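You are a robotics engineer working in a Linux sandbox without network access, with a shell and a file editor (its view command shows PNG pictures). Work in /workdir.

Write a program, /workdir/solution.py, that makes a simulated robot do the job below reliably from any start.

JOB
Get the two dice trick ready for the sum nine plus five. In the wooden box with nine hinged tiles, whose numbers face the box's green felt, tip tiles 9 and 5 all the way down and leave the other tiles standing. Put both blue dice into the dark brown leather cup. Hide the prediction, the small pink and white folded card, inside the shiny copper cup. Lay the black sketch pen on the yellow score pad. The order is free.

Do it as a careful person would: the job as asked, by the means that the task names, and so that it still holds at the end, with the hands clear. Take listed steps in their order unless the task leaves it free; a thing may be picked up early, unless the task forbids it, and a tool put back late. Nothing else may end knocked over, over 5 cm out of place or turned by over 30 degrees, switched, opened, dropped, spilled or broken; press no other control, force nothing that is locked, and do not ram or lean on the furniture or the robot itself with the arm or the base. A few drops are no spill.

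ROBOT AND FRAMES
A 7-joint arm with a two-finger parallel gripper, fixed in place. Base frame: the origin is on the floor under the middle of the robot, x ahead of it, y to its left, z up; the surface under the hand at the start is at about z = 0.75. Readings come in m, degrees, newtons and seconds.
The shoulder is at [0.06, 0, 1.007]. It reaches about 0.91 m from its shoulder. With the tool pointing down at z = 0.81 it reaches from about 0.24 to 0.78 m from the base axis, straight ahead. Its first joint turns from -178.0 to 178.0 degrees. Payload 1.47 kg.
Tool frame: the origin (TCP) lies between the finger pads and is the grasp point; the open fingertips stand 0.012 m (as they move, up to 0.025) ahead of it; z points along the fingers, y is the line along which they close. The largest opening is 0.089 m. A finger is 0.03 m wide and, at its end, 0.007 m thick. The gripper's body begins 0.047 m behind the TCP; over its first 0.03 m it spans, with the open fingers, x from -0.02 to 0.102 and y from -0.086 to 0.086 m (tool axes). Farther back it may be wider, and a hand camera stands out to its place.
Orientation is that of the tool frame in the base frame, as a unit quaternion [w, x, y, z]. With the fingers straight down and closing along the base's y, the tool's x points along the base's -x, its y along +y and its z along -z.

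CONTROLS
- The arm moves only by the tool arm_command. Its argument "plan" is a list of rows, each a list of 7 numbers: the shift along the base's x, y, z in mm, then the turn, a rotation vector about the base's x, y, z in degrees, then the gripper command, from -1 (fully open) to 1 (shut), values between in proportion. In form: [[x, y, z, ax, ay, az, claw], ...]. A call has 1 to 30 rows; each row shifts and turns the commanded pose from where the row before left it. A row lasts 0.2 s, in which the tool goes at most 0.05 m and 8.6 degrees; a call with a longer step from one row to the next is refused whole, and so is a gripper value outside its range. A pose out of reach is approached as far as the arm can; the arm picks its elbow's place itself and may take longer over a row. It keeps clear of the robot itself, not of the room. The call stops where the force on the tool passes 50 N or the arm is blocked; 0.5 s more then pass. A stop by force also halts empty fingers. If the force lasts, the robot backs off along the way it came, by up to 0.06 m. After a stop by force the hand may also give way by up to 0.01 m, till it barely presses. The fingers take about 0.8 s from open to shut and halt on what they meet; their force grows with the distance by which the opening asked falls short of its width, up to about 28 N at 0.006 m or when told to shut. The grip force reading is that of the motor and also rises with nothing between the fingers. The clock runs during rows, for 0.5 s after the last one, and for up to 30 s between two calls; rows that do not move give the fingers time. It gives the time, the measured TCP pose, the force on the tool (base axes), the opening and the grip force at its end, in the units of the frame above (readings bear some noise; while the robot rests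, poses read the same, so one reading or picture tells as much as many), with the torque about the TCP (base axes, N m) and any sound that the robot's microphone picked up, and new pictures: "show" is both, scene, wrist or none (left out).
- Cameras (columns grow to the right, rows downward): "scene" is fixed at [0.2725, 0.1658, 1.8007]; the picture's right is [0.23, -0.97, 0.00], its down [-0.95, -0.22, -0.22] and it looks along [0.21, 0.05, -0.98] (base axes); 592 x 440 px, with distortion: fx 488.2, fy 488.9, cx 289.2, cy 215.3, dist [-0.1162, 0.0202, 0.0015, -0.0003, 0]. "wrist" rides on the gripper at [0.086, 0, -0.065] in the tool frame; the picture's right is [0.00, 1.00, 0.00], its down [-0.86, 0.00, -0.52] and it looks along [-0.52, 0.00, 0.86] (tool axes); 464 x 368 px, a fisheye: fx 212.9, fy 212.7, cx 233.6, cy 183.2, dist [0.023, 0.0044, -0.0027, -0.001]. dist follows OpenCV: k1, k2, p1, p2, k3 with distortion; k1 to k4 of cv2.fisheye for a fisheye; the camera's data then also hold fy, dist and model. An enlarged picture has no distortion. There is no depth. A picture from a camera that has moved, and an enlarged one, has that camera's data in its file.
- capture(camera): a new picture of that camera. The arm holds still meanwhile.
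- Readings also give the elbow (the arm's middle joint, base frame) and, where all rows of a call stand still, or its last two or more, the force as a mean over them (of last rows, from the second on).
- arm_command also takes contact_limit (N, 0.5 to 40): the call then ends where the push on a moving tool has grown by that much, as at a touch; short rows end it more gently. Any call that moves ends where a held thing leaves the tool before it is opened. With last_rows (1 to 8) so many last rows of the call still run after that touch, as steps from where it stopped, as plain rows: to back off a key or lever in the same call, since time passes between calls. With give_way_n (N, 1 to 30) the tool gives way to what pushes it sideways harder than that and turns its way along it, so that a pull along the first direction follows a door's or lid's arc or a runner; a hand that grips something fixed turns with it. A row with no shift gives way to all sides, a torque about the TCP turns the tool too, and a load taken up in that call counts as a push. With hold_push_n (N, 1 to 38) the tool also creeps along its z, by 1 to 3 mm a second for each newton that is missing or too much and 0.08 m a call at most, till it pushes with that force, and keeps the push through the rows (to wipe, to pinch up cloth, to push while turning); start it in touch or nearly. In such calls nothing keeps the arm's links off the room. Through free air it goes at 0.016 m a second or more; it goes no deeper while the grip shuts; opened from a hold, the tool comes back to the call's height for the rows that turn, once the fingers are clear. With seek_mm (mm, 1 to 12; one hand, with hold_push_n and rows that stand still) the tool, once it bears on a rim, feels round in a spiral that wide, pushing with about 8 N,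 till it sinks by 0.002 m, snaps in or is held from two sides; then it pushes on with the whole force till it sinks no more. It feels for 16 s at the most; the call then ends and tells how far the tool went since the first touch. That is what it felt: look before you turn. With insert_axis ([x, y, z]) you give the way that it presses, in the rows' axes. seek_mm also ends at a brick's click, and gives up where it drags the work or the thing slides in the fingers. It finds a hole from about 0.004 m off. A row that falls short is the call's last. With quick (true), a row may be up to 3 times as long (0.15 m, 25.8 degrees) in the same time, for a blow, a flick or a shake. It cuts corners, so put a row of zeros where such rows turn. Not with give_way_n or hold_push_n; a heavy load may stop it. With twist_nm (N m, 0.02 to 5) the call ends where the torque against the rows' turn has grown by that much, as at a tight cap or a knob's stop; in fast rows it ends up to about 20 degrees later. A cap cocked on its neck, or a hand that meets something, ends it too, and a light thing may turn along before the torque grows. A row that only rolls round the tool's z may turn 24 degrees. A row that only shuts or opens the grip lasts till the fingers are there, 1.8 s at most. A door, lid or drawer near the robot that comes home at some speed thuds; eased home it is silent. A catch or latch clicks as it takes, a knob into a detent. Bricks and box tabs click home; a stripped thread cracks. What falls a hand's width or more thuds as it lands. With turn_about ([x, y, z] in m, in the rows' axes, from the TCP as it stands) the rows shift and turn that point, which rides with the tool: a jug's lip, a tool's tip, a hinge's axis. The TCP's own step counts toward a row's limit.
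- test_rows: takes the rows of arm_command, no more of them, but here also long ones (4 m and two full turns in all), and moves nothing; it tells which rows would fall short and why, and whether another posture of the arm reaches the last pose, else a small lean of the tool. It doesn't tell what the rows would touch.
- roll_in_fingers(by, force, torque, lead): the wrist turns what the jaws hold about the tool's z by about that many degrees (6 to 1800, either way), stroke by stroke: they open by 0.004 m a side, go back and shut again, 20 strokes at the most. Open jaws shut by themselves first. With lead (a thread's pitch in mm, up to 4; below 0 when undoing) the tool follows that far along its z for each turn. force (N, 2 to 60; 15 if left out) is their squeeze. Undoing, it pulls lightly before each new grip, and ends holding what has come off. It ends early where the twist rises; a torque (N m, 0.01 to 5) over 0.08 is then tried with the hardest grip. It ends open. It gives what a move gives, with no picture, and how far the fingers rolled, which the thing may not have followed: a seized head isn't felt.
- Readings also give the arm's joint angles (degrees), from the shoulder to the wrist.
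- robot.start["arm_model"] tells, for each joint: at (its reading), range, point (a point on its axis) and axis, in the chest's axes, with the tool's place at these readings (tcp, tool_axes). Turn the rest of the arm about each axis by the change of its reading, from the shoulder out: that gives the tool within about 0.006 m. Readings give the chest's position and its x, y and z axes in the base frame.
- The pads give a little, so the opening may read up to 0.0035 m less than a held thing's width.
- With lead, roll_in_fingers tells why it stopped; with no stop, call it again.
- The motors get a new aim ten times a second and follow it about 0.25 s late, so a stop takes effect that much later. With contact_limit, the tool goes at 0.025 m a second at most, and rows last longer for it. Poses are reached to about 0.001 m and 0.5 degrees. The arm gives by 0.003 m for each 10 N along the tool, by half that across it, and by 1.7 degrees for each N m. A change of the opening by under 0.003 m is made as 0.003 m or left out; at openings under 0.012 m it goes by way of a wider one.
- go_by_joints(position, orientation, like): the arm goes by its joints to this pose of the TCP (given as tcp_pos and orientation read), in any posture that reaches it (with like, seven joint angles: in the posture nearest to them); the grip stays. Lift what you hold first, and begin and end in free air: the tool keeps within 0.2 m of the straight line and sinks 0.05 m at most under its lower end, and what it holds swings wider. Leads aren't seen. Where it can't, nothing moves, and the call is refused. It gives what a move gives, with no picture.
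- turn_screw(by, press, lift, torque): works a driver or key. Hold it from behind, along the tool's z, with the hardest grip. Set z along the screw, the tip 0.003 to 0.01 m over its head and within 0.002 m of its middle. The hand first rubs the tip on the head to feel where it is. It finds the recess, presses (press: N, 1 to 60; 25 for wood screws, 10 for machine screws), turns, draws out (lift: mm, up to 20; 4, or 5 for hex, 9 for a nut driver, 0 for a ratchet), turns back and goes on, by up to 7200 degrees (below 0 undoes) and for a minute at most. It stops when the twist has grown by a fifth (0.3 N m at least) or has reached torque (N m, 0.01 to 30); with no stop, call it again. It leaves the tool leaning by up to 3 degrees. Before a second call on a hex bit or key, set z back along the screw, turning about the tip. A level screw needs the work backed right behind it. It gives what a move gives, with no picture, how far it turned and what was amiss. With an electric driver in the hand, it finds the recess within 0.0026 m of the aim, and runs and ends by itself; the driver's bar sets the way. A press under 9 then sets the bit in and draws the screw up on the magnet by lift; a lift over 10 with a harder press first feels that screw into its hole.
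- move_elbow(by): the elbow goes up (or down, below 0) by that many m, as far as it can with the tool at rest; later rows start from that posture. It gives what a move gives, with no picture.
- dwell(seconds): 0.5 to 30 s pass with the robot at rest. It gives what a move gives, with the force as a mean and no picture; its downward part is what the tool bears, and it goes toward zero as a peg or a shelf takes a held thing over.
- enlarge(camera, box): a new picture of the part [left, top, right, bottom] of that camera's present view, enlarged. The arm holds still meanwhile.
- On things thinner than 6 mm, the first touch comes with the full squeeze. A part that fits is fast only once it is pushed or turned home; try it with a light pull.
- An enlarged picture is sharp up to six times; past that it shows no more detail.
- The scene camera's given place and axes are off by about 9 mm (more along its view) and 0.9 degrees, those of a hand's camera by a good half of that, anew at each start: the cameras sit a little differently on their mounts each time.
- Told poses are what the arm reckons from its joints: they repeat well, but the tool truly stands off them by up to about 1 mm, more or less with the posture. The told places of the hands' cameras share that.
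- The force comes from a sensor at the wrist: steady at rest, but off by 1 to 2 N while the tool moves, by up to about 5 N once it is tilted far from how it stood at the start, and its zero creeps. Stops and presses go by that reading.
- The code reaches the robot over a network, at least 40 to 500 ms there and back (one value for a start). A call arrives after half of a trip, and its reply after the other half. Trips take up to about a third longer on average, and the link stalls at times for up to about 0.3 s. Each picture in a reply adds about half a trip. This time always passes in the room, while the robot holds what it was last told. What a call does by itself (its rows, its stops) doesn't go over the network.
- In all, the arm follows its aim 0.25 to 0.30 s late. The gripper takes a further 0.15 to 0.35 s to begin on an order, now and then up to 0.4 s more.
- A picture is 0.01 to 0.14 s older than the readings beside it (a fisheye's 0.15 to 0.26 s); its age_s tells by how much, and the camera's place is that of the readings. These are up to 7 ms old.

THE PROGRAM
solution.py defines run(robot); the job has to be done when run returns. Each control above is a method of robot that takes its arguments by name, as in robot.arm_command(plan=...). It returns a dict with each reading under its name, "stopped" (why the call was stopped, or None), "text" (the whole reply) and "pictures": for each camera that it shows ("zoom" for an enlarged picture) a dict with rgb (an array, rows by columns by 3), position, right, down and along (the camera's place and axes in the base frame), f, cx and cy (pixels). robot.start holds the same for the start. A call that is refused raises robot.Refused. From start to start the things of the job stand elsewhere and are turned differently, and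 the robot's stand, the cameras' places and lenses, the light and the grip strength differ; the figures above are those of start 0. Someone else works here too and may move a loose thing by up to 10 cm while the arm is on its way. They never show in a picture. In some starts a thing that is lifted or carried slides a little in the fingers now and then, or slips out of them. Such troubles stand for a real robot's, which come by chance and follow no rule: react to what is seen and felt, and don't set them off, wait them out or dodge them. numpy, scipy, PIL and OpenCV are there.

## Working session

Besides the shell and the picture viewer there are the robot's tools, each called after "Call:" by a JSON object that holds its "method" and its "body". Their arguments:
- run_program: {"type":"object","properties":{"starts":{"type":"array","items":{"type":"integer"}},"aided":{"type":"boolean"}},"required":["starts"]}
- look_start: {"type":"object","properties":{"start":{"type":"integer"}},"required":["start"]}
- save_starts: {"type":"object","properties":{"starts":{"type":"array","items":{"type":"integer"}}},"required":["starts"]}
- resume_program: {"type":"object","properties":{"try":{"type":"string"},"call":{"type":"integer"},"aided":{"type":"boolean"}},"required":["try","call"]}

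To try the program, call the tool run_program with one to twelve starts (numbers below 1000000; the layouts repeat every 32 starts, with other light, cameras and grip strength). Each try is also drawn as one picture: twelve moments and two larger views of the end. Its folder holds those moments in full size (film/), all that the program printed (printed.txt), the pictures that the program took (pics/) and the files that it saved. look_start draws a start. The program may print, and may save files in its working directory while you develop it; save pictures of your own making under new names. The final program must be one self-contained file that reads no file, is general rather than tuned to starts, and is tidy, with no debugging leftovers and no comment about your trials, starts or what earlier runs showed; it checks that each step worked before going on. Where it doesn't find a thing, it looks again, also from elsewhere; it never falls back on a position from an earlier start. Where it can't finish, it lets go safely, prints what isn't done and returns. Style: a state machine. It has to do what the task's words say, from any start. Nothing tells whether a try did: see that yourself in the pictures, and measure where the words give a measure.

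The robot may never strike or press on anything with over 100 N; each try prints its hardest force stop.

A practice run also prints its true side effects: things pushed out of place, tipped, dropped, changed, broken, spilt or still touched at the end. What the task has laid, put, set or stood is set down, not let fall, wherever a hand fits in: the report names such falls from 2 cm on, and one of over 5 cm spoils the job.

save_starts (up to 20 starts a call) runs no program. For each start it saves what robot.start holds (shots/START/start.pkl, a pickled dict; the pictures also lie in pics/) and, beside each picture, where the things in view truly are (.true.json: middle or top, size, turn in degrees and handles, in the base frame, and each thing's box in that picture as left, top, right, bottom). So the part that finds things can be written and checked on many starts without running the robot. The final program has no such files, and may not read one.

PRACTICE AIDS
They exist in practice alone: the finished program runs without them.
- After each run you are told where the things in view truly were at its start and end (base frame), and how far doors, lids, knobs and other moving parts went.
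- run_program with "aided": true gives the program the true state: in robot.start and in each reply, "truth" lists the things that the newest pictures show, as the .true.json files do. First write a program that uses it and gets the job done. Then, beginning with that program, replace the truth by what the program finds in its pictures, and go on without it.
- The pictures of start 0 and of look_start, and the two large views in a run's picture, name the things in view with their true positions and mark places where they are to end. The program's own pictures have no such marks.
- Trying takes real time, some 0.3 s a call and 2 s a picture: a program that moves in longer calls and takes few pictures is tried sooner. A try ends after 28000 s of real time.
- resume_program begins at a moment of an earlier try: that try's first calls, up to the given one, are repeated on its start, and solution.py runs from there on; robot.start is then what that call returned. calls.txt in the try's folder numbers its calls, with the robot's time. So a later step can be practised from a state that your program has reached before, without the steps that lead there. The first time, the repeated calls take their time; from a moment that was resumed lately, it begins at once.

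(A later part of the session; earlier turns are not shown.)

```bash
cd /workdir; cat src/a_base.py src/b_view.py
```

```text
"""Set up the two dice trick for nine plus five.

A state machine surveys the table with the wrist camera, calibrates that camera on the
table's grain, and then works through the dice, the card, the pen and the tiles. Each
thing is measured again just before it is touched, and each result is checked by sight.
Lengths are in metres and angles in degrees, in the robot's base frame.
"""
import itertools
from collections import Counter
from dataclasses import dataclass, replace
from enum import Enum, auto
from functools import cache, cached_property, partial

import cv2
import numpy as np
from scipy.optimize import least_squares
from scipy.spatial import ConvexHull
from scipy.spatial.transform import Rotation

TABLE = 0.75
UP = np.array([0.0, 0.0, 1.0])

# The robot.
SHOULDER = np.array([0.06, 0.0, 1.007])
WRIST_BEHIND, WRIST_ASIDE = 0.247, 0.076
ARM_SPAN = (0.215, 0.638)
FULL_OPENING = 0.089
CAMERA_IN_TOOL = np.array([0.086, 0.0, -0.065])
TRAVEL_HEIGHT = TABLE + 0.15
HOVER, RELEASE = 0.07, 0.009
TOUCH = 4.0

# The things. Heights count from the table; the box's x points from the tiles to the felt.
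DIE_EDGE = 0.018
PEN_HALF, PEN_RADIUS, PEN_CAP = 0.070, 0.0045, 0.035
PAD_HALF, PAD_HEIGHT, PAD_BINDING = (0.074, 0.0525), 0.008, 0.022
CARD_HALF, CARD_FOLDS = (0.022, 0.0145), (62.0, 52.0, 72.0)
CUP_RADIUS, CUP_MOUTH = 0.0385, 0.036
CUP_HEIGHT = {"leather cup": 0.088, "copper cup": 0.081}
CUP_TAPER = {"leather cup": 0.06, "copper cup": 0.16}
BOX_HALF, BOX_HEIGHT = (0.105, 0.145), 0.036
FELT_X, FELT_SIDE, FELT_HEIGHT = (-0.0555, 0.097), 0.137, 0.007
TILE_PITCH, TILE_LENGTH, TILE_HINGE = 0.0295, 0.046, np.array([-0.060, 0.0, 0.019])
TILE_UP, TILE_DOWN, TILE_STROKE = -20.0, 98.0, 0.042
WANTED_TILES = (9, 5)
LOOSE = ("die", "card", "pen")


# ---------------------------------------------------------------- geometry

def wrap(angle, period=360.0):
    return (angle + period / 2) % period - period / 2


def heading(angle):
    return np.array([np.cos(np.radians(angle)), np.sin(np.radians(angle)), 0.0])


def angle_of(vector):
    return float(np.degrees(np.arctan2(vector[1], vector[0])))


def bearing(point):
    return angle_of(np.asarray(point)[:2] - SHOULDER[:2])


def turn(axis, angle):
    return Rotation.from_rotvec(np.radians(angle) * np.asarray(axis, float)).as_matrix()


def at_height(point, z):
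    return np.array([point[0], point[1], z])


def apart(a, b):
    return float(np.hypot(a[0] - b[0], a[1] - b[1]))


def corners(xs, ys, zs):
    return np.array(list(itertools.product(xs, ys, zs)), float)


def tool_axes(yaw, lean=0.0, toward=None):
    """Fingers down with the camera on the side `yaw`, then swung out toward a heading."""
    upright = np.column_stack([heading(yaw), heading(yaw - 90), -UP])
    return turn(heading((yaw if toward is None else toward) - 90), lean) @ upright


def wrist_roll(position, axes):
    """About the angle that the last joint needs for this pose."""
    return wrap(bearing(position) - angle_of(axes[:, 1]) - 90)


def reachable(position, axes):
    along = axes[:, 2]
    flange = position - WRIST_BEHIND * along - SHOULDER
    aside = flange - (flange @ along) * along
    span = np.linalg.norm(flange - WRIST_ASIDE * aside / np.linalg.norm(aside))
    return ARM_SPAN[0] < span < ARM_SPAN[1] and abs(wrist_roll(position, axes)) < 140


def fingertip(opening):
    """How far the fingertips stand ahead of the TCP; the fingers swing on a linkage."""
    return np.sqrt(0.055 ** 2 - (opening / 2 - 0.009) ** 2) - 0.030


def hand_blocks(opening):
    """One half of the hand as blocks ((x0, x1), (y0, y1), (z0, z1)) in the tool frame."""
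    tip, pad, finger = fingertip(opening), opening / 2, (-0.015, 0.015)
    return [(finger, (pad, pad + 0.007), (tip - 0.014, tip)),
            (finger, (pad, pad + 0.013), (tip - 0.042, tip - 0.014)),
            (finger, (pad, pad + 0.021), (tip - 0.050, tip - 0.042)),
            (finger, (pad, pad + 0.034), (tip - 0.065, tip - 0.050)),
            (finger, (0.0, 0.06 + 0.3 * opening), (-0.09, -0.040)),
            ((-0.025, 0.025), (0.0, 0.06), (-0.077, -0.047)),
            ((-0.04, 0.04), (0.0, 0.06), (-0.13, -0.077)),
            ((0.07, 0.103), (0.0, 0.017), (-0.09, -0.047)),
            ((0.04, 0.09), (0.0, 0.008), (-0.13, -0.09))]


@cache
def hand_points(opening):
    """Points on the hand's surface, in the tool frame."""
    points = []
    for block in hand_blocks(opening):
        step = 0.005 if block[2][1] > -0.04 else 0.011
        grid = corners(*(np.linspace(a, b, int(np.ceil((b - a) / step)) + 1) for a, b in block))
        low, high = np.transpose(block)
        points.append(grid[(np.isclose(grid, low) | np.isclose(grid, high)).any(axis=1)])
    half = np.vstack(points)
    return np.vstack([half, half * [1, -1, 1]])


@dataclass(eq=False)
class Pose:
    """Where a thing stands: the middle of its foot, its heading, and the side it lies on."""
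    foot: np.ndarray
    yaw: float = 0.0
    lie: int | None = 0

    def nudged(self, step):
        return replace(self, foot=self.place([step[0], step[1], 0.0]), yaw=self.yaw + step[2])

    def place(self, local):
        return np.asarray(local, float) @ turn(UP, self.yaw).T + self.foot

    def local(self, points):
        return (np.asarray(points, float) - self.foot) @ turn(UP, self.yaw)


@dataclass
class Solid:
    """An upright block with rounded corners that the hand has to keep clear of."""
    pose: Pose
    half: tuple
    height: float
    radius: float = 0.0

    def clearance(self, points):
        local = self.pose.local(points)
        over = np.abs(local[:, :2]) - self.half
        beside = np.hypot(*np.maximum(over, 0).T) + np.minimum(over.max(axis=1), 0) - self.radius
        return float(np.maximum(beside, local[:, 2] - self.height).min())


# ---------------------------------------------------------------- pictures

class View:
    """A picture with the geometry of its camera. `mount` corrects a hand camera's told pose."""

    def __init__(self, picture, tool=np.eye(3), mount=np.zeros(6), tcp=None, opening=None):
        self.picture, self.tool, self.tcp, self.opening = picture, tool, tcp, opening
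        self.rgb = np.ascontiguousarray(picture["rgb"])
        self.focal = np.array([picture["f"], picture.get("fy", picture["f"])], float)
        self.centre = np.array([picture["cx"], picture["cy"]], float) - 0.5
        self.fisheye = picture.get("model") == "fisheye"
        self.dist = np.array(picture.get("dist", np.zeros(5)), float)
        self.remount(mount)

    def remount(self, mount):
        told = np.column_stack([self.picture[name] for name in ("right", "down", "along")])
        self.axes = Rotation.from_rotvec(self.tool @ mount[3:]).as_matrix() @ told
        self.position = np.asarray(self.picture["position"]) + self.tool @ mount[:3]

    def project(self, points):
        x, y, z = np.moveaxis((np.asarray(points) - self.position) @ self.axes, -1, 0)
        if self.fisheye:
            off = np.hypot(x, y) + 1e-12
            theta = np.minimum(np.arctan2(off, z), 1.4)
            scale = theta * np.polyval([*self.dist[::-1], 1], theta ** 2) / off
            u, v = x * scale, y * scale
        else:
            k1, k2, p1, p2, k3 = self.dist
            x, y = x / np.maximum(z, 1e-3), y / np.maximum(z, 1e-3)
            r2 = np.minimum(x * x + y * y, 1.5)
            scale = 1 + r2 * (k1 + r2 * (k2 + r2 * k3))
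            u = x * scale + 2 * p1 * x * y + p2 * (r2 + 2 * x * x)
            v = y * scale + 2 * p2 * x * y + p1 * (r2 + 2 * y * y)
        return np.stack([u, v], axis=-1) * self.focal + self.centre

    def on_plane(self, pixels, z):
        """Where the rays through these pixels meet the level plane at height z."""
        flat = ((np.asarray(pixels, float) - self.centre) / self.focal).reshape(-1, 1, 2)
        if self.fisheye:
            flat = cv2.fisheye.undistortPoints(flat, np.eye(3), self.dist)
        else:
            flat = cv2.undistortPoints(flat, np.eye(3), self.dist)
        rays = np.column_stack([flat.reshape(-1, 2), np.ones(len(flat))]) @ self.axes.T
        points = self.position + rays * ((z - self.position[2]) / np.minimum(rays[:, 2:], -1e-3))
        return points.reshape(np.shape(pixels)[:-1] + (3,))

    def outline(self, shapes):
        """A mask of convex bodies, each given by its corners."""
        mask = np.zeros(self.rgb.shape[:2], np.uint8)
        for points in shapes:
            pixels = np.clip(self.project(points), -2000, 2000)
            cv2.fillConvexPoly(mask, cv2.convexHull(np.round(16 * pixels).astype(np.int32)), 1, shift=4)
        return mask

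    @cached_property
    def colours(self):
        return Colours(self.rgb)

    @cached_property
    def free(self):
        """The pixels that show the room, and neither the hand nor the fisheye's black border."""
        mask = np.ones(self.rgb.shape[:2], bool)
        if self.tcp is not None:
            blocks = [corners(*(np.linspace(a - 0.004, b + 0.004, 4) for a, b in block))
                      for block in hand_blocks(self.opening)[:7]]
            mask &= self.outline([(block * [1, side, 1]) @ self.tool.T + self.tcp
                                  for block in blocks for side in (1, -1)]) == 0
        if self.fisheye:
            rows, columns = np.indices(mask.shape)
            mask &= np.hypot(columns - self.centre[0], rows - self.centre[1]) < 1.05 * self.focal[0]
        return mask

    def sample(self, image, points):
        """The values of a picture-sized array at a two-dimensional array of points."""
        pixels = self.project(points).astype(np.float32)
        return cv2.remap(image.astype(np.float32), pixels[..., 0], pixels[..., 1], cv2.INTER_LINEAR)

    def shows(self, points):
        return self.sample(self.free, np.reshape(points, (1, -1, 3)))[0] > 0.99


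def level_grid(centre, half, step, z):
    """A square of points at height z; rows run along x and columns along y."""
    ticks = np.arange(-half, half + step / 2, step)
    x, y = np.meshgrid(centre[0] + ticks, centre[1] + ticks, indexing="ij")
    return np.dstack([x, y, np.full(x.shape, z)])


def blur(image, sigma):
    return cv2.GaussianBlur(image.astype(np.float32), (0, 0), sigma)


def shrink(mask, radius):
    kernel = cv2.getStructuringElement(cv2.MORPH_ELLIPSE, (2 * radius + 1,) * 2)
    return cv2.erode(mask.astype(np.uint8), kernel) > 0


def grow(mask, radius):
    return ~shrink(~mask, radius)


# ---------------------------------------------------------------- calibration

def table_grain(view, grid):
    """The table top's mottling seen from straight above, and where it is plain table."""
    flat = view.sample(blur(view.rgb, 0.8), grid) + 4
    red, green, blue = np.moveaxis(flat, 2, 0)
    steep = np.linalg.norm(grid - view.position, axis=2) < 1.8 * (view.position[2] - TABLE)
    plain = (view.sample(view.free, grid) > 0.99) & steep & (red > 1.12 * green)
    plain = shrink(plain & (green - blue < 0.3 * (red - blue) + 3), 3)
    weight = plain.astype(np.float32)
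    tone = np.log(red / (green + blue)) * weight
    grain = blur(tone, 1.2) / (blur(weight, 1.2) + 1e-3) - blur(tone, 8) / (blur(weight, 8) + 1e-3)
    return grain * weight, plain


def grain_matches(first, second, grid, reach, size=15):
    """Pairs of grid points at which two flattened pictures show the same patch of table."""
    (grain_a, plain_a), (grain_b, plain_b) = first, second
    both = cv2.blur((plain_a & plain_b).astype(np.float32), (2 * size + 1,) * 2) > 0.97
    step, edge, pairs = grid[1, 0, 0] - grid[0, 0, 0], size + reach, []
    for i, j in itertools.product(range(edge, len(grid) - edge, 10), repeat=2):
        if not both[i, j]:
            continue
        score = cv2.matchTemplate(grain_b[i - edge:i + edge + 1, j - edge:j + edge + 1],
                                  grain_a[i - size:i + size + 1, j - size:j + size + 1], cv2.TM_CCOEFF_NORMED)
        r, c = np.unravel_index(score.argmax(), score.shape)
        if score[r, c] > 0.6 and 0 < min(r, c) and max(r, c) < 2 * reach:
            fine = [(a - b) / (2 * (a + b - 2 * m) - 1e-9) for a, m, b in (score[r - 1:r + 2, c], score[r, c - 1:c + 2])]
            pairs.append((grid[i, j], grid[i, j] + step * np.array([r - reach + fine[0], c - reach + fine[1], 0])))
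    return np.array(pairs)


def calibrate(views, centre):
    """The hand camera's shift and turn on its mount that make all views of the table agree."""
    grid = level_grid(centre, 0.5, 0.002, TABLE)
    spread = np.array([0.005] * 3 + [0.01] * 3)
    mount = np.zeros(6)
    for reach in (14, 4):
        grains = [table_grain(view, grid) for view in views]
        links = []
        for a, b in itertools.combinations(range(len(views)), 2):
            pairs = grain_matches(grains[a], grains[b], grid, reach)
            if len(pairs):
                pairs = pairs[::1 + len(pairs) // 60]
                links.append((views[a], views[a].project(pairs[:, 0]), views[b], views[b].project(pairs[:, 1])))

        def misfit(scaled):
            for view in views:
                view.remount(scaled * spread)
            gaps = [(a.on_plane(pa, TABLE) - b.on_plane(pb, TABLE))[:, :2].ravel() for a, pa, b, pb in links]
            return np.concatenate([*gaps, 0.001 * scaled]) / 0.001

        fit = least_squares(misfit, mount / spread, loss="soft_l1")
        mount = fit.x * spread
        for view in views:
            view.remount(mount)
    return mount
```

```bash
cd /workdir; cat src/b2_sight.py
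```

```text
# ---------------------------------------------------------------- finding things

def ramp(value, low, high):
    return np.clip((value - low) / (high - low), 0, 1)


class Colours:
    """How much each pixel looks like each material, from 0 to 1."""

    def __init__(self, rgb):
        self.tone = np.log(blur(rgb, 0.7) + 4)
        red, green, blue = np.moveaxis(self.tone, 2, 0)
        warm, cool = red - green, blue - green
        reddish = (warm > 0.17) & (cool > -0.25)
        level = np.median(green[reddish] if reddish.mean() > 0.02 else green)
        self.light, self.glow = green - level, red - level
        self.blue = ramp(cool - warm, 0.2, 0.45) * ramp(cool, 0.1, 0.25)
        self.felt = ramp(-warm, 0.1, 0.35) * ramp(-cool, 0.0, 0.15)
        self.yellow = ramp(-cool - 2 * np.abs(warm), 0.05, 0.2) * ramp(self.light, 0.6, 0.9)
        self.wood = ramp(-cool, 0.16, 0.26) * ramp(self.light - warm, -0.2, 0.0) * (1 - self.felt)
        self.copper = ramp(warm, 0.45, 0.7) * ramp(-cool, 0.25, 0.5)
        self.hollow = ramp(-self.glow, 0.1, 0.6) * ramp(warm, 0.15, 0.35) * ramp(cool, -0.35, -0.2)
        coloured = np.maximum.reduce([self.blue, self.felt, ramp(-cool, 0.2, 0.32)])
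        grey = ramp(-warm, -0.16, -0.06) * ramp(-cool, -0.16, -0.08) * ramp(self.light, -0.3, 0.2)
        self.white = ramp(self.light - warm, 0.4, 0.8) * (1 - coloured)
        self.pale = np.maximum(grey, ramp(self.light - warm, 0.25, 0.55)) * (1 - coloured)
        self.unred = ramp(cool - warm, -0.5, 0.0)
        self.table = ramp(warm, 0.1, 0.2) * ramp(cool + 0.5 * warm, -0.15, -0.05) * (1 - self.pale)


@dataclass
class Blob:
    """A patch of one material, measured by the smallest rectangle round it."""
    pose: Pose
    length: float
    width: float
    area: float


class Plan:
    """Maps of materials on a level grid, blended from the views that see each point best."""

    def __init__(self, views, centre, half, height, step=0.002, slant=55.0):
        self.views, self.centre, self.half, self.step = views, centre, half, step
        self.grid = level_grid(centre, half, step, TABLE + height)
        self.pixels, self.trust = [], []
        for view in views:
            steep = (view.position[2] - TABLE - height) / np.linalg.norm(self.grid - view.position, axis=2)
            pixels = view.project(self.grid).astype(np.float32)
            free = cv2.remap(view.free.astype(np.float32), pixels, None, cv2.INTER_LINEAR) > 0.99
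            self.pixels.append(pixels)
            self.trust.append((free * (steep > np.cos(np.radians(slant))) * steep ** 10).astype(np.float32))
        self.weight = sum(self.trust)
        self.seen = self.weight > 0

    def map(self, material):
        total = sum(trust * cv2.remap(getattr(view.colours, material), pixels, None, cv2.INTER_LINEAR)
                    for view, pixels, trust in zip(self.views, self.pixels, self.trust))
        return total / (self.weight + 1e-9)

    def cells(self, points):
        """Columns and rows of points."""
        return ((np.asarray(points) - self.grid[0, 0])[..., 1::-1] / self.step).astype(np.float32)

    def best_view(self, point):
        return self.views[int(np.argmax([self.mean(trust, [point]) for trust in self.trust]))]

    def points(self, contour):
        contour = contour.reshape(-1, 2)
        return self.grid[contour[:, 1], contour[:, 0]]

    def inside(self, polygon):
        mask = np.zeros(self.seen.shape, np.uint8)
        return cv2.fillConvexPoly(mask, np.round(self.cells(polygon)).astype(np.int32), 1) > 0

    def blobs(self, mask, bridge=0.0, pare=0.0):
        """Patches of a mask, the largest first, after closing gaps and paring off thin parts."""
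        bridge, pare = round(bridge / self.step), round(pare / self.step)
        mask = grow(shrink(shrink(grow(mask, bridge), bridge), pare), pare)
        found = []
        for contour in cv2.findContours(mask.astype(np.uint8), cv2.RETR_EXTERNAL, cv2.CHAIN_APPROX_SIMPLE)[0]:
            (x, y), (a, b), yaw = cv2.minAreaRect(self.points(contour)[:, :2].astype(np.float32))
            found.append(Blob(Pose(np.array([x, y, TABLE]), yaw if a > b else yaw + 90),
                              max(a, b) + self.step, min(a, b) + self.step, cv2.contourArea(contour) * self.step ** 2))
        return sorted(found, key=lambda blob: -blob.area)

    def mean(self, image, points):
        return float(cv2.remap(image, self.cells(points)[None], None, cv2.INTER_LINEAR).mean())


def patch(xs, ys, z=0.0, step=0.002):
    """Points that fill a level rectangle."""
    return corners(*(np.linspace(a, b, int(np.ceil((b - a) / step)) + 1) for a, b in (xs, ys)), [z])


def climb(score, pose, shift, swing, rounds=4):
    """Improve a pose by ever smaller steps; gives the score and the pose."""
    best = score(pose)
    for _ in range(rounds):
        steps = [sign * step for step in np.diag([shift, shift, swing]) for sign in (1, -1)]
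        for _ in range(12):
            value, trial = max(((score(p), p) for p in map(pose.nudged, steps)), key=lambda pair: pair[0])
            if value <= best:
                break
            best, pose = value, trial
        shift, swing = shift / 2, swing / 2
    return best, pose


def table_outline(plan):
    """The convex outline of the dark red table top."""
    mask = grow(shrink(plan.map("table") > 0.6, 3), 3)
    contours = cv2.findContours(mask.astype(np.uint8), cv2.RETR_EXTERNAL, cv2.CHAIN_APPROX_SIMPLE)[0]
    return plan.points(cv2.convexHull(max(contours, key=cv2.contourArea)))


def silhouette_score(evidence, bodies):
    """Rates a pose by the share of its outline that the pictures bear out, less what is left over."""
    totals = [float(np.maximum(image, 0).sum()) for _, image in evidence]

    def score(pose):
        shapes = [pose.place(body) for body in bodies[pose.lie]]
        value = 0.0
        for (view, image), total in zip(evidence, totals):
            value += cv2.sumElems(cv2.multiply(image, view.outline(shapes), dtype=cv2.CV_32F))[0] / max(total, 1.0)
        return value / len(evidence)
    return score


def ball(view, point, radius):
    """The pixels that a ball round a point would cover."""
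    rows, columns = np.indices(view.rgb.shape[:2])
    middle, depth = view.project(point), (point - view.position) @ view.axes[:, 2]
    return np.hypot(columns - middle[0], rows - middle[1]) < view.focal[0] * radius / depth


def best_fit(fits):
    return max(fits, key=lambda fit: fit[0])


def ranked(fits, least):
    return [pose for value, pose in sorted(fits, key=lambda fit: -fit[0]) if value > least]


# Each kind of thing has a `spot` function, which lists likely places on a plan, and a
# `fit` function, which measures it in close views and gives a score with the pose.

def spot_dice(plan, table):
    return [blob.pose for blob in plan.blobs((plan.map("blue") > 0.4) & grow(plan.inside(table), 5), bridge=0.003)
            if blob.width > 0.011 and blob.length < 0.05 and blob.area > 1.2e-4]


def die_body():
    half, worn = DIE_EDGE / 2, DIE_EDGE / 2 - 0.0015
    signs = corners((-1, 1), (-1, 1), (-1, 1))
    return np.vstack([signs * np.roll([half, worn, worn], k) for k in range(3)]) + half * UP


def fit_die(views, guess, table):
    evidence = []
    for view in views:
        blue = (view.colours.blue > 0.5).astype(np.uint8)
        cv2.drawContours(blue, cv2.findContours(blue, cv2.RETR_EXTERNAL, cv2.CHAIN_APPROX_SIMPLE)[0], -1, 1, cv2.FILLED)
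        blue = blue * ball(view, guess.foot + DIE_EDGE / 2 * UP, 0.021)
        evidence.append((view, (2.0 * blue - 1).astype(np.float32) * view.free))
    score = silhouette_score(evidence, [[die_body()]])
    return best_fit(climb(score, guess.nudged([0, 0, swing]), 0.002, 8.0) for swing in (0, 30, -30))


def pen_score(plan):
    """Rates a pen's pose by its white cap and its black barrel against what lies beside them."""
    white, glow = plan.map("white"), plan.map("glow")
    cap = patch((PEN_HALF - PEN_CAP + 0.002, PEN_HALF - 0.002), (-0.003, 0.003))
    barrel = patch((0.007 - PEN_HALF, PEN_HALF - PEN_CAP - 0.003), (-0.002, 0.002))
    beside = np.array([0.0, 0.011, 0.0])

    def score(pose):
        cap_contrast = plan.mean(white, pose.place(cap)) - plan.mean(white, pose.place([*(cap + beside), *(cap - beside)]))
        flanks = min(plan.mean(glow, pose.place(barrel + side * beside)) for side in (1, -1))
        barrel_contrast = flanks - plan.mean(glow, pose.place(barrel))
        return float(np.sqrt(max(cap_contrast, 0.0) * max(barrel_contrast, 0.0)))
    return score


def spot_pen(plan, table):
    score, fits = pen_score(plan), []
    for blob in plan.blobs((plan.map("white") > 0.4) & grow(plan.inside(table), 5), pare=0.002):
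        if 0.018 < blob.length < 0.065 and blob.width < 0.024:
            guesses = [Pose(blob.pose.foot - (PEN_HALF - PEN_CAP / 2) * heading(yaw), yaw) for yaw in range(0, 360, 4)]
            fits.append(climb(score, max(guesses, key=score), 0.002, 2.0))
    return ranked(fits, 0.25)


def fit_pen(views, guess, table):
    plan = Plan(views, guess.foot, 0.1, guess.foot[2] - TABLE + PEN_RADIUS, 0.0005, slant=70)
    return climb(pen_score(plan), guess, 0.002, 2.0)


def spot_card(plan, table):
    mask = (plan.map("pale") > 0.5) & shrink(plan.inside(table), 2)
    white, middle = plan.map("white"), patch((-0.01, 0.01), (-0.006, 0.006))
    return ranked([(plan.mean(white, blob.pose.place(middle)) - abs(np.log(blob.area / 1.4e-3)), replace(blob.pose, lie=None))
                   for blob in plan.blobs(mask, bridge=0.002, pare=0.002)
                   if 0.028 < blob.length < 0.075 and 0.017 < blob.width < 0.058], -1.2)


@cache
def card_bodies():
    """For each side that the card can rest on, its flat half and its doubled half, hinge first."""
    half, width = CARD_HALF[0], 2 * CARD_HALF[1]
    hinge = np.array([[-half, 0, 0], [half, 0, 0]])
    flat = np.vstack([hinge, hinge + [0, width, 0]])
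    doubled = np.vstack([hinge, [[x, width * np.cos(np.radians(fold)), width * np.sin(np.radians(fold))]
                                 for x, fold in zip((-half, half, half), CARD_FOLDS)]])
    middle = (flat.mean(axis=0) + doubled.mean(axis=0)) / 2
    sides = [-UP]
    for normal in ConvexHull(np.vstack([flat, doubled])).equations[:, :3]:
        if all(normal @ side < 0.9 for side in sides):
            sides.append(normal)
    lies = []
    for side in sides:
        tumble = Rotation.align_vectors([-UP], [side])[0]
        halves = [tumble.apply(part - middle) for part in (flat, doubled)]
        lies.append([part - UP * np.vstack(halves)[:, 2].min() for part in halves])
    return lies


def fit_card(views, guess, table):
    """Tries every lie and heading, unless the guess already has them."""
    evidence = []
    for view in views:
        rows, columns = np.indices(view.rgb.shape[:2])
        colours = view.colours
        pale = cv2.morphologyEx(colours.pale, cv2.MORPH_CLOSE, np.ones((5, 5), np.uint8))
        plan = Plan([view], guess.foot, 0.1, 0.0)
        cells = plan.cells(view.on_plane(np.dstack([columns, rows]), TABLE))
        over_table = cv2.remap(shrink(plan.inside(table), 3).astype(np.uint8), cells, None, cv2.INTER_NEAREST)
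        backdrop = np.maximum.reduce([colours.table, colours.yellow, colours.felt]) * (1 - pale)
        near = ball(view, guess.foot + 0.01 * UP, 0.042)
        evidence.append((view, (pale * over_table * near - backdrop).astype(np.float32) * view.free))
    score = silhouette_score(evidence, card_bodies())
    guesses = [guess]
    if guess.lie is None:
        guesses = ranked([climb(score, Pose(guess.foot, yaw, lie), 0.004, 12.0, rounds=1)
                          for lie in range(len(card_bodies())) for yaw in range(0, 360, 45)], -np.inf)[:5]
    return best_fit(climb(score, pose, 0.002, 6.0, rounds=3) for pose in guesses)


def spot_pad(plan, table):
    """The pad's x points to its red binding."""
    found, redness = [], plan.map("glow") - 0.5 * plan.map("light")
    sheet = PAD_HALF[0] - PAD_BINDING / 2
    binding = patch((sheet + 0.006, sheet + PAD_BINDING - 0.006), (-0.04, 0.04))
    for blob in plan.blobs((plan.map("yellow") > 0.5) & grow(plan.inside(table), 10), bridge=0.008, pare=0.008):
        if 0.11 < blob.length < 0.145 and 0.09 < blob.width < 0.122:
            ends = [blob.pose.nudged([0, 0, flip]) for flip in (0, 180)]
            found.append(max(ends, key=lambda pose: plan.mean(redness, pose.place(binding))).nudged([PAD_BINDING / 2, 0, 0]))
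    return found


def fit_rectangle(view, guess, material, height, xs, side):
    """Fit a level rectangle of one material by the contrast across its edges."""
    plan = Plan([view], guess.foot, side + 0.09, height, 0.001, slant=70)
    image = ((plan.map(material) - 0.5) * plan.seen).astype(np.float32)

    def edges(near, far):
        across, flank = (0.01 - side, side - 0.01), patch((xs[0] + 0.01, xs[1] - 0.01), (side + near, side + far))
        return np.vstack([patch((xs[0] - far, xs[0] - near), across), patch((xs[1] + near, xs[1] + far), across),
                          flank, flank * [1, -1, 1]])

    def contrast(width):
        within, without = edges(-width, 0.0), edges(0.0, width)
        return lambda pose: plan.mean(image, pose.place(within)) - plan.mean(image, pose.place(without))

    value, pose = climb(contrast(0.016), guess, 0.004, 1.0)
    in_view = plan.mean(plan.seen.astype(np.float32), pose.place(edges(-0.016, 0.016)))
    return value / max(in_view, 0.4), climb(contrast(0.005), pose, 0.001, 1.0)[1]


def fit_pad(views, guess, table):
    return fit_rectangle(views[-1], guess, "yellow", PAD_HEIGHT, (-PAD_HALF[0], PAD_HALF[0] - PAD_BINDING), PAD_HALF[1])


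def spot_box(plan, table):
    """The box is the long felt tray; the tiles stand on the side with the broad band of wood."""
    fits, wood = [], plan.map("wood")
    band = patch((-BOX_HALF[0] + 0.01, FELT_X[0] - 0.01), (-0.12, 0.12), step=0.005)
    for blob in plan.blobs((plan.map("felt") > 0.5) & plan.inside(table), bridge=0.02, pare=0.008):
        if 0.24 < blob.length < 0.3 and 0.105 < blob.width < 0.18:
            sides = [blob.pose.nudged([0, 0, side]).nudged([-np.mean(FELT_X), 0, 0]) for side in (90, -90)]
            fits.append(best_fit((plan.mean(wood, pose.place(band)), pose) for pose in sides))
    return ranked(fits, 0.4)


def tile_point(number, angle, out):
    """A point of a tile's middle line in the box's frame; from the felt, the numbers rise to the right."""
    return TILE_HINGE + [out * np.sin(np.radians(angle)), (number - 5) * TILE_PITCH, out * np.cos(np.radians(angle))]


def fit_box(views, guess, table):
    """The felt gives the box's pose, and the dark gaps between the tiles its exact place along their row."""
    view = views[-1]
    value, box = fit_rectangle(view, guess, "felt", FELT_HEIGHT, FELT_X, FELT_SIDE)
    gaps = np.array([[tile_point(number + 0.5, TILE_UP, out) for out in (0.012, 0.02, 0.028, 0.036)] for number in range(1, 9)])
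    shifted = [box.nudged([0, shift, 0]) for shift in np.arange(-0.008, 0.0081, 0.0005)]
    return value, min(shifted, key=lambda pose: view.sample(view.colours.light, pose.place(gaps)).max(axis=1).mean())


def tiles_down(view, box):
    """A tile that is all the way down hides the felt before its hinge for its whole length."""
    def felt_at_end(number):
        end = tile_point(number, TILE_DOWN, TILE_LENGTH) + patch((-0.01, -0.005), (-0.005, 0.005), 0.003)
        return view.sample(view.colours.felt, box.place(end)[None]).mean()

    return {number for number in range(1, 10) if felt_at_end(number) < 0.5}


def spot_cup(name, plan, table):
    """The copper cup shows by its colour, the leather cup by its dark red hollow, and both by a round rim."""
    plan = Plan(plan.views, plan.centre, plan.half, 0.07)
    copper = plan.map("copper")
    if name == "copper cup":
        mask, least = copper > 0.4, 1.2e-3
    else:
        mask, least = (plan.map("hollow") > 0.5) & (blur(copper, 0.015 / plan.step) < 0.2), 3e-4
    blobs = [blob for blob in plan.blobs(mask & grow(plan.inside(table), 10), bridge=0.004, pare=0.004)
             if blob.area > least and blob.length < 0.17]
    return ranked([fit_cup(name, [plan.best_view(blob.pose.foot)], blob.pose, table) for blob in blobs], 0.0)


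def fit_cup(name, views, guess, table):
    """The rim is the circle along which the edges run round; the hollow tells which cup it is."""
    view, step = views[-1], 0.0005
    plan = Plan([view], guess.foot, CUP_RADIUS + 0.045, CUP_HEIGHT[name], step, slant=70)
    tone = cv2.remap(view.colours.tone, plan.pixels[0], None, cv2.INTER_LINEAR)
    dx, dy = (cv2.Sobel(blur(tone, 1.0), cv2.CV_32F, *order) / 8 for order in ((0, 1), (1, 0)))
    share = shrink(plan.seen, 3) / ((dx * dx + dy * dy).sum(axis=2) + 0.03 ** 2)
    fields = (dx * dx - dy * dy).sum(axis=2) * share, (2 * dx * dy).sum(axis=2) * share
    x, y, _ = np.moveaxis(level_grid([0, 0], CUP_RADIUS + 0.002, step, 0), 2, 0)
    ring = np.clip(1 - np.abs(np.hypot(x, y) - CUP_RADIUS + 0.0012) / 0.0025, 0, 1)
    twice = 2 * np.arctan2(y, x)
    score = sum(cv2.filter2D(field, -1, (ring * wave / ring.sum()).astype(np.float32), borderType=cv2.BORDER_CONSTANT)
                for field, wave in zip(fields, (np.cos(twice), np.sin(twice))))
    best = np.unravel_index(score.argmax(), score.shape)
    hollow = plan.seen & (np.linalg.norm(plan.grid - plan.grid[best], axis=2) < CUP_RADIUS - 0.004)
    coppery = (plan.map("copper") * hollow).sum() > 0.25 * hollow.sum()
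    return float(score[best]) * (coppery == (name == "copper cup")), Pose(at_height(plan.grid[best], TABLE))


def inside_cup(view, cup, material, height):
    """The area that a material covers within a cup, measured at this height."""
    plan = Plan([view], cup.foot, CUP_RADIUS, height, 0.0005)
    within = np.linalg.norm((plan.grid - cup.foot)[..., :2], axis=2) < CUP_RADIUS - 0.005
    return sum(blob.area for blob in plan.blobs((plan.map(material) > 0.5) & within, bridge=0.002, pare=0.002))


def overhang(pen, pad):
    """How far the pen's ends stand out over the pad, along it and across it; below 0 within it."""
    return np.abs(pad.local(pen.place([[-PEN_HALF, 0, 0], [PEN_HALF, 0, 0]]))[:, :2]).max(axis=0) - PAD_HALF


@dataclass(frozen=True)
class Kind:
    """How to find and measure a kind of thing, and the room that it takes up."""
    spot: callable
    fit: callable
    least_score: float
    radius: float
    height: float
    distance: float
    blocks: tuple
    sides: tuple = (0.0,)
    slant: float = 0.0
    tolerance: float = 0.007

    def solids(self, pose):
        return [Solid(pose.nudged([x, y, 0]), half, height, radius) for x, y, half, height, radius in self.blocks]


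def cup_kind(name):
    return Kind(partial(spot_cup, name), partial(fit_cup, name), 0.36, 0.055, CUP_HEIGHT[name], 0.17,
                ((0, 0, (0, 0), CUP_HEIGHT[name], CUP_RADIUS),))


BOX_BLOCKS = ((-0.08, 0, (0.025, BOX_HALF[1]), BOX_HEIGHT, 0), (-0.07, 0, (0.012, FELT_SIDE), 0.066, 0),
              (0.101, 0, (0.004, BOX_HALF[1]), BOX_HEIGHT, 0),
              *((0, y, (BOX_HALF[0], 0.004), BOX_HEIGHT, 0) for y in (-0.141, 0.141)))
KINDS = {
    "box": Kind(spot_box, fit_box, 0.45, 0.17, FELT_HEIGHT, 0.3, BOX_BLOCKS),
    "pad": Kind(spot_pad, fit_pad, 0.5, 0.11, PAD_HEIGHT, 0.26, ((0, 0, PAD_HALF, PAD_HEIGHT, 0),)),
    "leather cup": cup_kind("leather cup"),
    "copper cup": cup_kind("copper cup"),
    "die": Kind(spot_dice, fit_die, 0.55, 0.035, DIE_EDGE / 2, 0.2, ((0, 0, (0.009, 0.009), DIE_EDGE, 0.002),), slant=10.0),
    "card": Kind(spot_card, fit_card, 0.55, 0.05, 0.01, 0.2, ((0, 0, (0.02, 0.015), 0.027, 0.003),), (-70.0, 70.0), 25.0),
    "pen": Kind(spot_pen, fit_pen, 0.3, 0.09, PEN_RADIUS, 0.22, ((0, 0, (PEN_HALF, 0), 0.01, 0.005),), slant=10.0, tolerance=0.011),
}
```

```bash
cd /workdir; cat src/c_arm.py src/d_plan.py
```

```text
# ---------------------------------------------------------------- the arm

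class Setback(Exception):
    """A step did not work out; the state machine looks again and retries."""


@dataclass
class Aim:
    """A pose of the hand, its opening, and the corners of what it holds there, in the tool frame."""
    position: np.ndarray
    axes: np.ndarray
    opening: float = FULL_OPENING
    load: np.ndarray | None = None

    @property
    def hover(self):
        return self.position + HOVER * UP

    def hand(self):
        return hand_points(self.opening) @ self.axes.T + self.position


class Arm:
    """Moves, grips and takes pictures."""

    def __init__(self, robot):
        self.robot = robot
        self.mount = np.zeros(6)
        self.claw = -1.0
        self.note(robot.start)

    def note(self, reply):
        w, x, y, z = reply["orientation"]
        self.position = np.array(reply["tcp_pos"], float)
        self.axes = Rotation.from_quat([x, y, z, w]).as_matrix()
        self.opening = reply["opening"]
        return reply

    def unfold(self, aim):
        """Go through free air to a pose, in the elbow-up posture."""
        x, y, z, w = Rotation.from_matrix(aim.axes).as_quat().tolist()
        like = [bearing(aim.position), 0.0, 0.0, 90.0, 0.0, 80.0, wrist_roll(aim.position, aim.axes)]
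        self.note(self.robot.go_by_joints(position=aim.position.tolist(), orientation=[w, x, y, z], like=like))

    def rows_to(self, position, axes, step):
        """Rows along a straight line; the hand turns the way round that its last joint allows."""
        def yaw_and_lean(at, frame):
            yaw = bearing(at) - wrist_roll(at, frame)
            return yaw, Rotation.from_matrix(frame @ tool_axes(yaw).T).as_rotvec()

        yaw0, lean0 = yaw_and_lean(self.position, self.axes)
        yaw1, lean1 = yaw_and_lean(position, axes)
        swing = np.hypot(yaw1 - yaw0, np.degrees(np.linalg.norm(lean1 - lean0)))
        count = max(1, int(np.ceil(max(np.linalg.norm(position - self.position) / step, swing / 7.0))))
        shift = 1000 * (position - self.position) / count
        frames = [Rotation.from_rotvec(lean0 + s * (lean1 - lean0)).as_matrix() @ tool_axes(yaw0 + s * (yaw1 - yaw0))
                  for s in np.linspace(0, 1, count + 1)]
        return [[*shift, *Rotation.from_matrix(b @ a.T).as_rotvec(degrees=True), self.claw]
                for a, b in zip(frames, frames[1:])]

    def command(self, rows, **options):
        """Run rows; gives the reason if the robot stopped early."""
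        for first in range(0, len(rows), 30):
            plan = np.array(rows[first:first + 30], float).tolist()
            stopped = self.note(self.robot.arm_command(plan=plan, **options))["stopped"]
            if stopped:
                return stopped
        return None

    def still(self):
        return [[0, 0, 0, 0, 0, 0, self.claw]]

    def move(self, position, axes, step=0.04, **options):
        stopped = self.command(self.rows_to(position, axes, step) + self.still(), **options)
        if stopped:
            raise Setback(stopped)
        if np.linalg.norm(self.position - position) > 0.008:
            raise Setback("the arm fell short of its aim")

    def creep(self, position, axes):
        """Move slowly where nothing should be in the way."""
        self.move(position, axes, 0.02, contact_limit=TOUCH)

    def touch_down(self, aim, reach):
        """Lower the hand until it meets something, at most `reach` below the aim."""
        self.creep(aim.position + reach * UP, aim.axes)
        return bool(self.command(self.rows_to(aim.position - reach * UP, aim.axes, 0.001), contact_limit=TOUCH / 2))

    def rise(self):
        """Go straight up to the travel height."""
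        if self.position[2] < TRAVEL_HEIGHT - 0.005:
            self.move(at_height(self.position, TRAVEL_HEIGHT), self.axes, 0.025)

    def travel(self, position, axes):
        """Go to a pose, or to the travel height above it."""
        self.rise()
        self.move(at_height(position, max(position[2], TRAVEL_HEIGHT)), axes)

    def set_opening(self, opening):
        self.claw = float(np.clip(1 - 2 * opening / FULL_OPENING, -1, 1))
        self.command(self.still())

    def look(self):
        reply = self.robot.capture(camera="wrist")
        return View(reply["pictures"]["wrist"], self.axes, self.mount, self.position, self.opening)

    def zoom(self, view, point, radius):
        """An enlarged picture of a ball round a point; `view` itself if the ball fills it."""
        height, width = view.rgb.shape[:2]
        half = max(32.0, view.focal[0] * radius / np.linalg.norm(point - view.position))
        if half > 0.3 * height:
            return view
        column, row = np.clip(view.project(point), half, [width - half, height - half])
        reply = self.robot.enlarge(camera="wrist", box=[int(v) for v in (column - half, row - half, column + half, row + half)])
        return View(reply["pictures"]["zoom"], self.axes, self.mount, self.position, self.opening)


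# ---------------------------------------------------------------- planning
# A planner lists options as (cost, aim); a cost of 1 is about as bad as a degree of lean.

def cheapest(options, extra=lambda aim: 0.0):
    """The option in reach with the lowest sum of its own cost and the extra one; (inf, None) if none."""
    best, choice = np.inf, None
    for cost, aim in sorted(options, key=lambda option: option[0]):
        if cost >= best:
            break
        top = at_height(aim.position, max(aim.position[2], TRAVEL_HEIGHT))
        if reachable(aim.position, aim.axes) and reachable(top, aim.axes):
            cost += extra(aim)
            if cost < best:
                best, choice = cost, aim
    return best, choice


def crowding(solids, aim):
    """A cost that grows as the hand comes within 12 mm of other things."""
    hand = aim.hand()
    return sum(np.clip(12 - 1000 * solid.clearance(hand), 0, 18) ** 2 for solid in solids)


def camera_aim(direction, radius, height, side, lean):
    """The pose that puts the camera at this bearing and distance from the shoulder."""
    axes = tool_axes(direction + side, lean, direction)
    return Aim(at_height(SHOULDER, TABLE + height) + radius * heading(direction) - axes @ CAMERA_IN_TOOL, axes)


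def look_options(point, distance, side, slant):
    """Poses from which the camera sees a point, clear of the fingers, at about this slant."""
    out = bearing(point)
    for swing, lean in itertools.product({side, side / 2, 0.0}, range(0, 55, 5)):
        axes = tool_axes(out + swing, lean, out)
        for ray in range(5, 30, 5):
            sight = axes @ turn([0, 1, 0], -ray)[:, 2]
            position = point - distance * sight - axes @ CAMERA_IN_TOOL
            position = position + sight * max(TRAVEL_HEIGHT - position[2], 0.0) / sight[2]
            cost = abs(np.degrees(np.arccos(min(-sight[2], 1.0))) - slant) + 0.4 * abs(ray - 20) + 0.1 * lean
            yield cost + abs(swing - side), Aim(position, axes)


def pinch(body, middle, floor, yaw, pitch, opening):
    """The aim that has the ends of the pads at a body's middle and the lowest tip at height `floor`."""
    axes = tool_axes(yaw, pitch)
    face = corners(np.linspace(-0.015, 0.015, 13), [0], fingertip(0.018) - np.linspace(0, 0.03, 13)) @ axes.T
    lowest = face[:, 2].min()
    centre = face[face[:, 2] - lowest < body[:, 2].max() - floor].mean(axis=0)
    position = at_height(middle - centre, floor - lowest)
    return Aim(position, axes, opening, (body - position) @ axes)


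def turn_cost(aim):
    return 0.05 * abs(wrist_roll(aim.position, aim.axes))


def die_grips(die, cup):
    body = die.place(die_body())
    for quarter, skew, pitch, shift, opening in itertools.product(
            range(4), (0, 15, -15, 30, -30), (0, 15, -15, 30, 45), (0, 0.006, -0.006), (0.038, 0.03)):
        yaw = die.yaw + 90 * quarter + skew
        aim = pinch(body, die.foot + shift * heading(yaw), die.foot[2] + 0.003, yaw, pitch, opening)
        narrow = 3000 * (0.038 - opening) * (1 + abs(skew) / 15)
        yield 1.5 * abs(skew) + abs(pitch) + 4000 * abs(shift) + narrow + turn_cost(aim), aim


def card_grips(card, cup):
    """The fingers fold the card by its faces; a half that lies flat then stands out to one side."""
    halves = [card.place(half) for half in card_bodies()[card.lie]]
    middles = np.array([half.mean(axis=0) for half in halves])
    top = max(half[:, 2].max() for half in halves)
    lying = middles[:, 2].argmin() if middles[:, 2].min() < card.foot[2] + 0.005 else None
    middle = middles.mean(axis=0) if lying is None else middles[1 - lying]
    across = middles[0] - middles[1] if lying is None else middles[lying] - middle
    folded = corners((-0.023, 0.023), (-0.006, 0.006 if lying is None else 0.028), (0.0,))
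    folded = np.vstack([folded, folded * [1, 0.2, 1] + (top - card.foot[2]) * UP])
    folded = Pose(at_height(middle, card.foot[2]), angle_of(across) - 90).place(folded)
    for flip, skew, pitch, shift, opening in itertools.product(
            (90, -90), (0, 15, -15), (0, 15, -15, 30, 45), (0, 0.008, -0.008), (0.046, 0.036)):
        yaw = angle_of(across) + flip + skew
        aim = pinch(folded, middle + shift * heading(yaw), top - 0.016, yaw, pitch, opening)
        yield 3 * abs(skew) + 2 * abs(pitch) + 4000 * abs(shift) + 2000 * (0.046 - opening) + turn_cost(aim), aim


def pen_grips(pen, pad):
    """The pitch of the grip has to suit the pad too, since the pen is laid down level."""
    body = pen.place([[-PEN_HALF, 0, PEN_RADIUS], [PEN_HALF, 0, PEN_RADIUS]])
    for pitch in (0, 10, -10, 20, 30):
        grips = [(1500 * abs(shift) + 1.5 * abs(pitch),
                  pinch(body, pen.place([shift, 0, 0]), pen.foot[2] + 0.001, pen.yaw + flip, pitch, 0.026))
                 for shift in (0, -0.015, -0.03) for flip in (0, 180)]
        laying = cheapest(pen_drops(grips[0][1], pad))[0]
        yield from ((cost + laying + turn_cost(aim), aim) for cost, aim in grips)


def pen_drops(grip, pad):
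    """Level poses of the pen on the pad; for reach, the hand may roll round the pen."""
    middle, yaw = grip.load.mean(axis=0), angle_of(grip.axes[:, 1]) + 90
    for slew, flip in itertools.product(range(-40, 41, 10), (0, 180)):
        aim_yaw = pad.yaw + slew + flip
        rolls = [(roll, turn(heading(aim_yaw), roll) @ turn(UP, aim_yaw - yaw) @ grip.axes) for roll in range(-24, 25, 6)]
        for x, y in itertools.product(np.arange(-0.016, 0.017, 0.004), np.arange(-0.036, 0.037, 0.012)):
            pen = Pose(pad.place([x, y, PAD_HEIGHT + PEN_RADIUS]), aim_yaw)
            along, across = -1000 * overhang(pen, pad)
            if along > 1 and across > 6:
                cost = 4 * max(7 - along, 0) + 1.5 * max(26 - across, 0) + 100 * np.hypot(x, y)
                for roll, axes in rolls:
                    aim = Aim(pen.foot - axes @ middle, axes, 0.018)
                    yield cost + 1.5 * abs(roll) + turn_cost(aim), aim


def cup_drops(name, grip, cup):
    """Poses that hold the load as deep in a cup as the fingers can go without touching it."""
    rim, out = cup.foot + CUP_HEIGHT[name] * UP, bearing(cup.foot)
    opening = round(grip.opening + RELEASE, 3)
    hand = hand_points(opening)
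    points = np.vstack([hand[hand[:, 2] > -0.06], grip.load])
    middle = (grip.load.min(axis=0) + grip.load.max(axis=0)) / 2

    def squeeze(offsets):
        radial, depth = np.hypot(offsets[:, 0], offsets[:, 1]), -offsets[:, 2]
        room = np.where(depth > 0, CUP_MOUTH - CUP_TAPER[name] * depth - radial, np.hypot(radial - CUP_MOUTH, depth))
        return 3 * max(6.5 - 1000 * room.min(), 0.0) ** 2

    for lean in range(0, 55, 5):
        axes = tool_axes(out, lean)
        if not reachable(rim - axes @ middle - 0.012 * heading(out), axes):
            continue
        offsets = (points - middle) @ axes.T
        for ahead, aside, depth in itertools.product((0, 0.004, -0.004, -0.008), (0, 0.003, -0.003), np.arange(-0.01, 0.045, 0.005)):
            shift = ahead * heading(out) + aside * axes[:, 1] - depth * UP
            cost = 0.5 * lean + 1000 * (np.hypot(ahead, aside) - depth) + squeeze(offsets + shift)
            yield cost, Aim(rim + shift - axes @ middle, axes, opening)


def tile_strokes(box, number):
    """Where a push begins: one finger edgewise behind the tile's top, the other rolled up clear of the row."""
    forward = heading(box.yaw)
    for pitch, side in itertools.product((0, 10, 20), (1, -1)):
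        axes = turn(forward, 16 * side) @ tool_axes(box.yaw, pitch)
        edge = box.place(tile_point(number, 0, 0.033 + 0.0002 * pitch) - [0.03, 0, 0])
        aim = Aim(edge - axes @ [0.015, side * (FULL_OPENING / 2 + 0.008), fingertip(FULL_OPENING)], axes)
        if reachable(at_height(aim.position + TILE_STROKE * forward, TRAVEL_HEIGHT), axes):
            yield pitch + 10 * apart(aim.position, box.foot), aim


def choose(options, extra=lambda aim: 0.0):
    aim = cheapest(options, extra)[1]
    if aim is None:
        raise Setback("that place is out of reach")
    return aim
```

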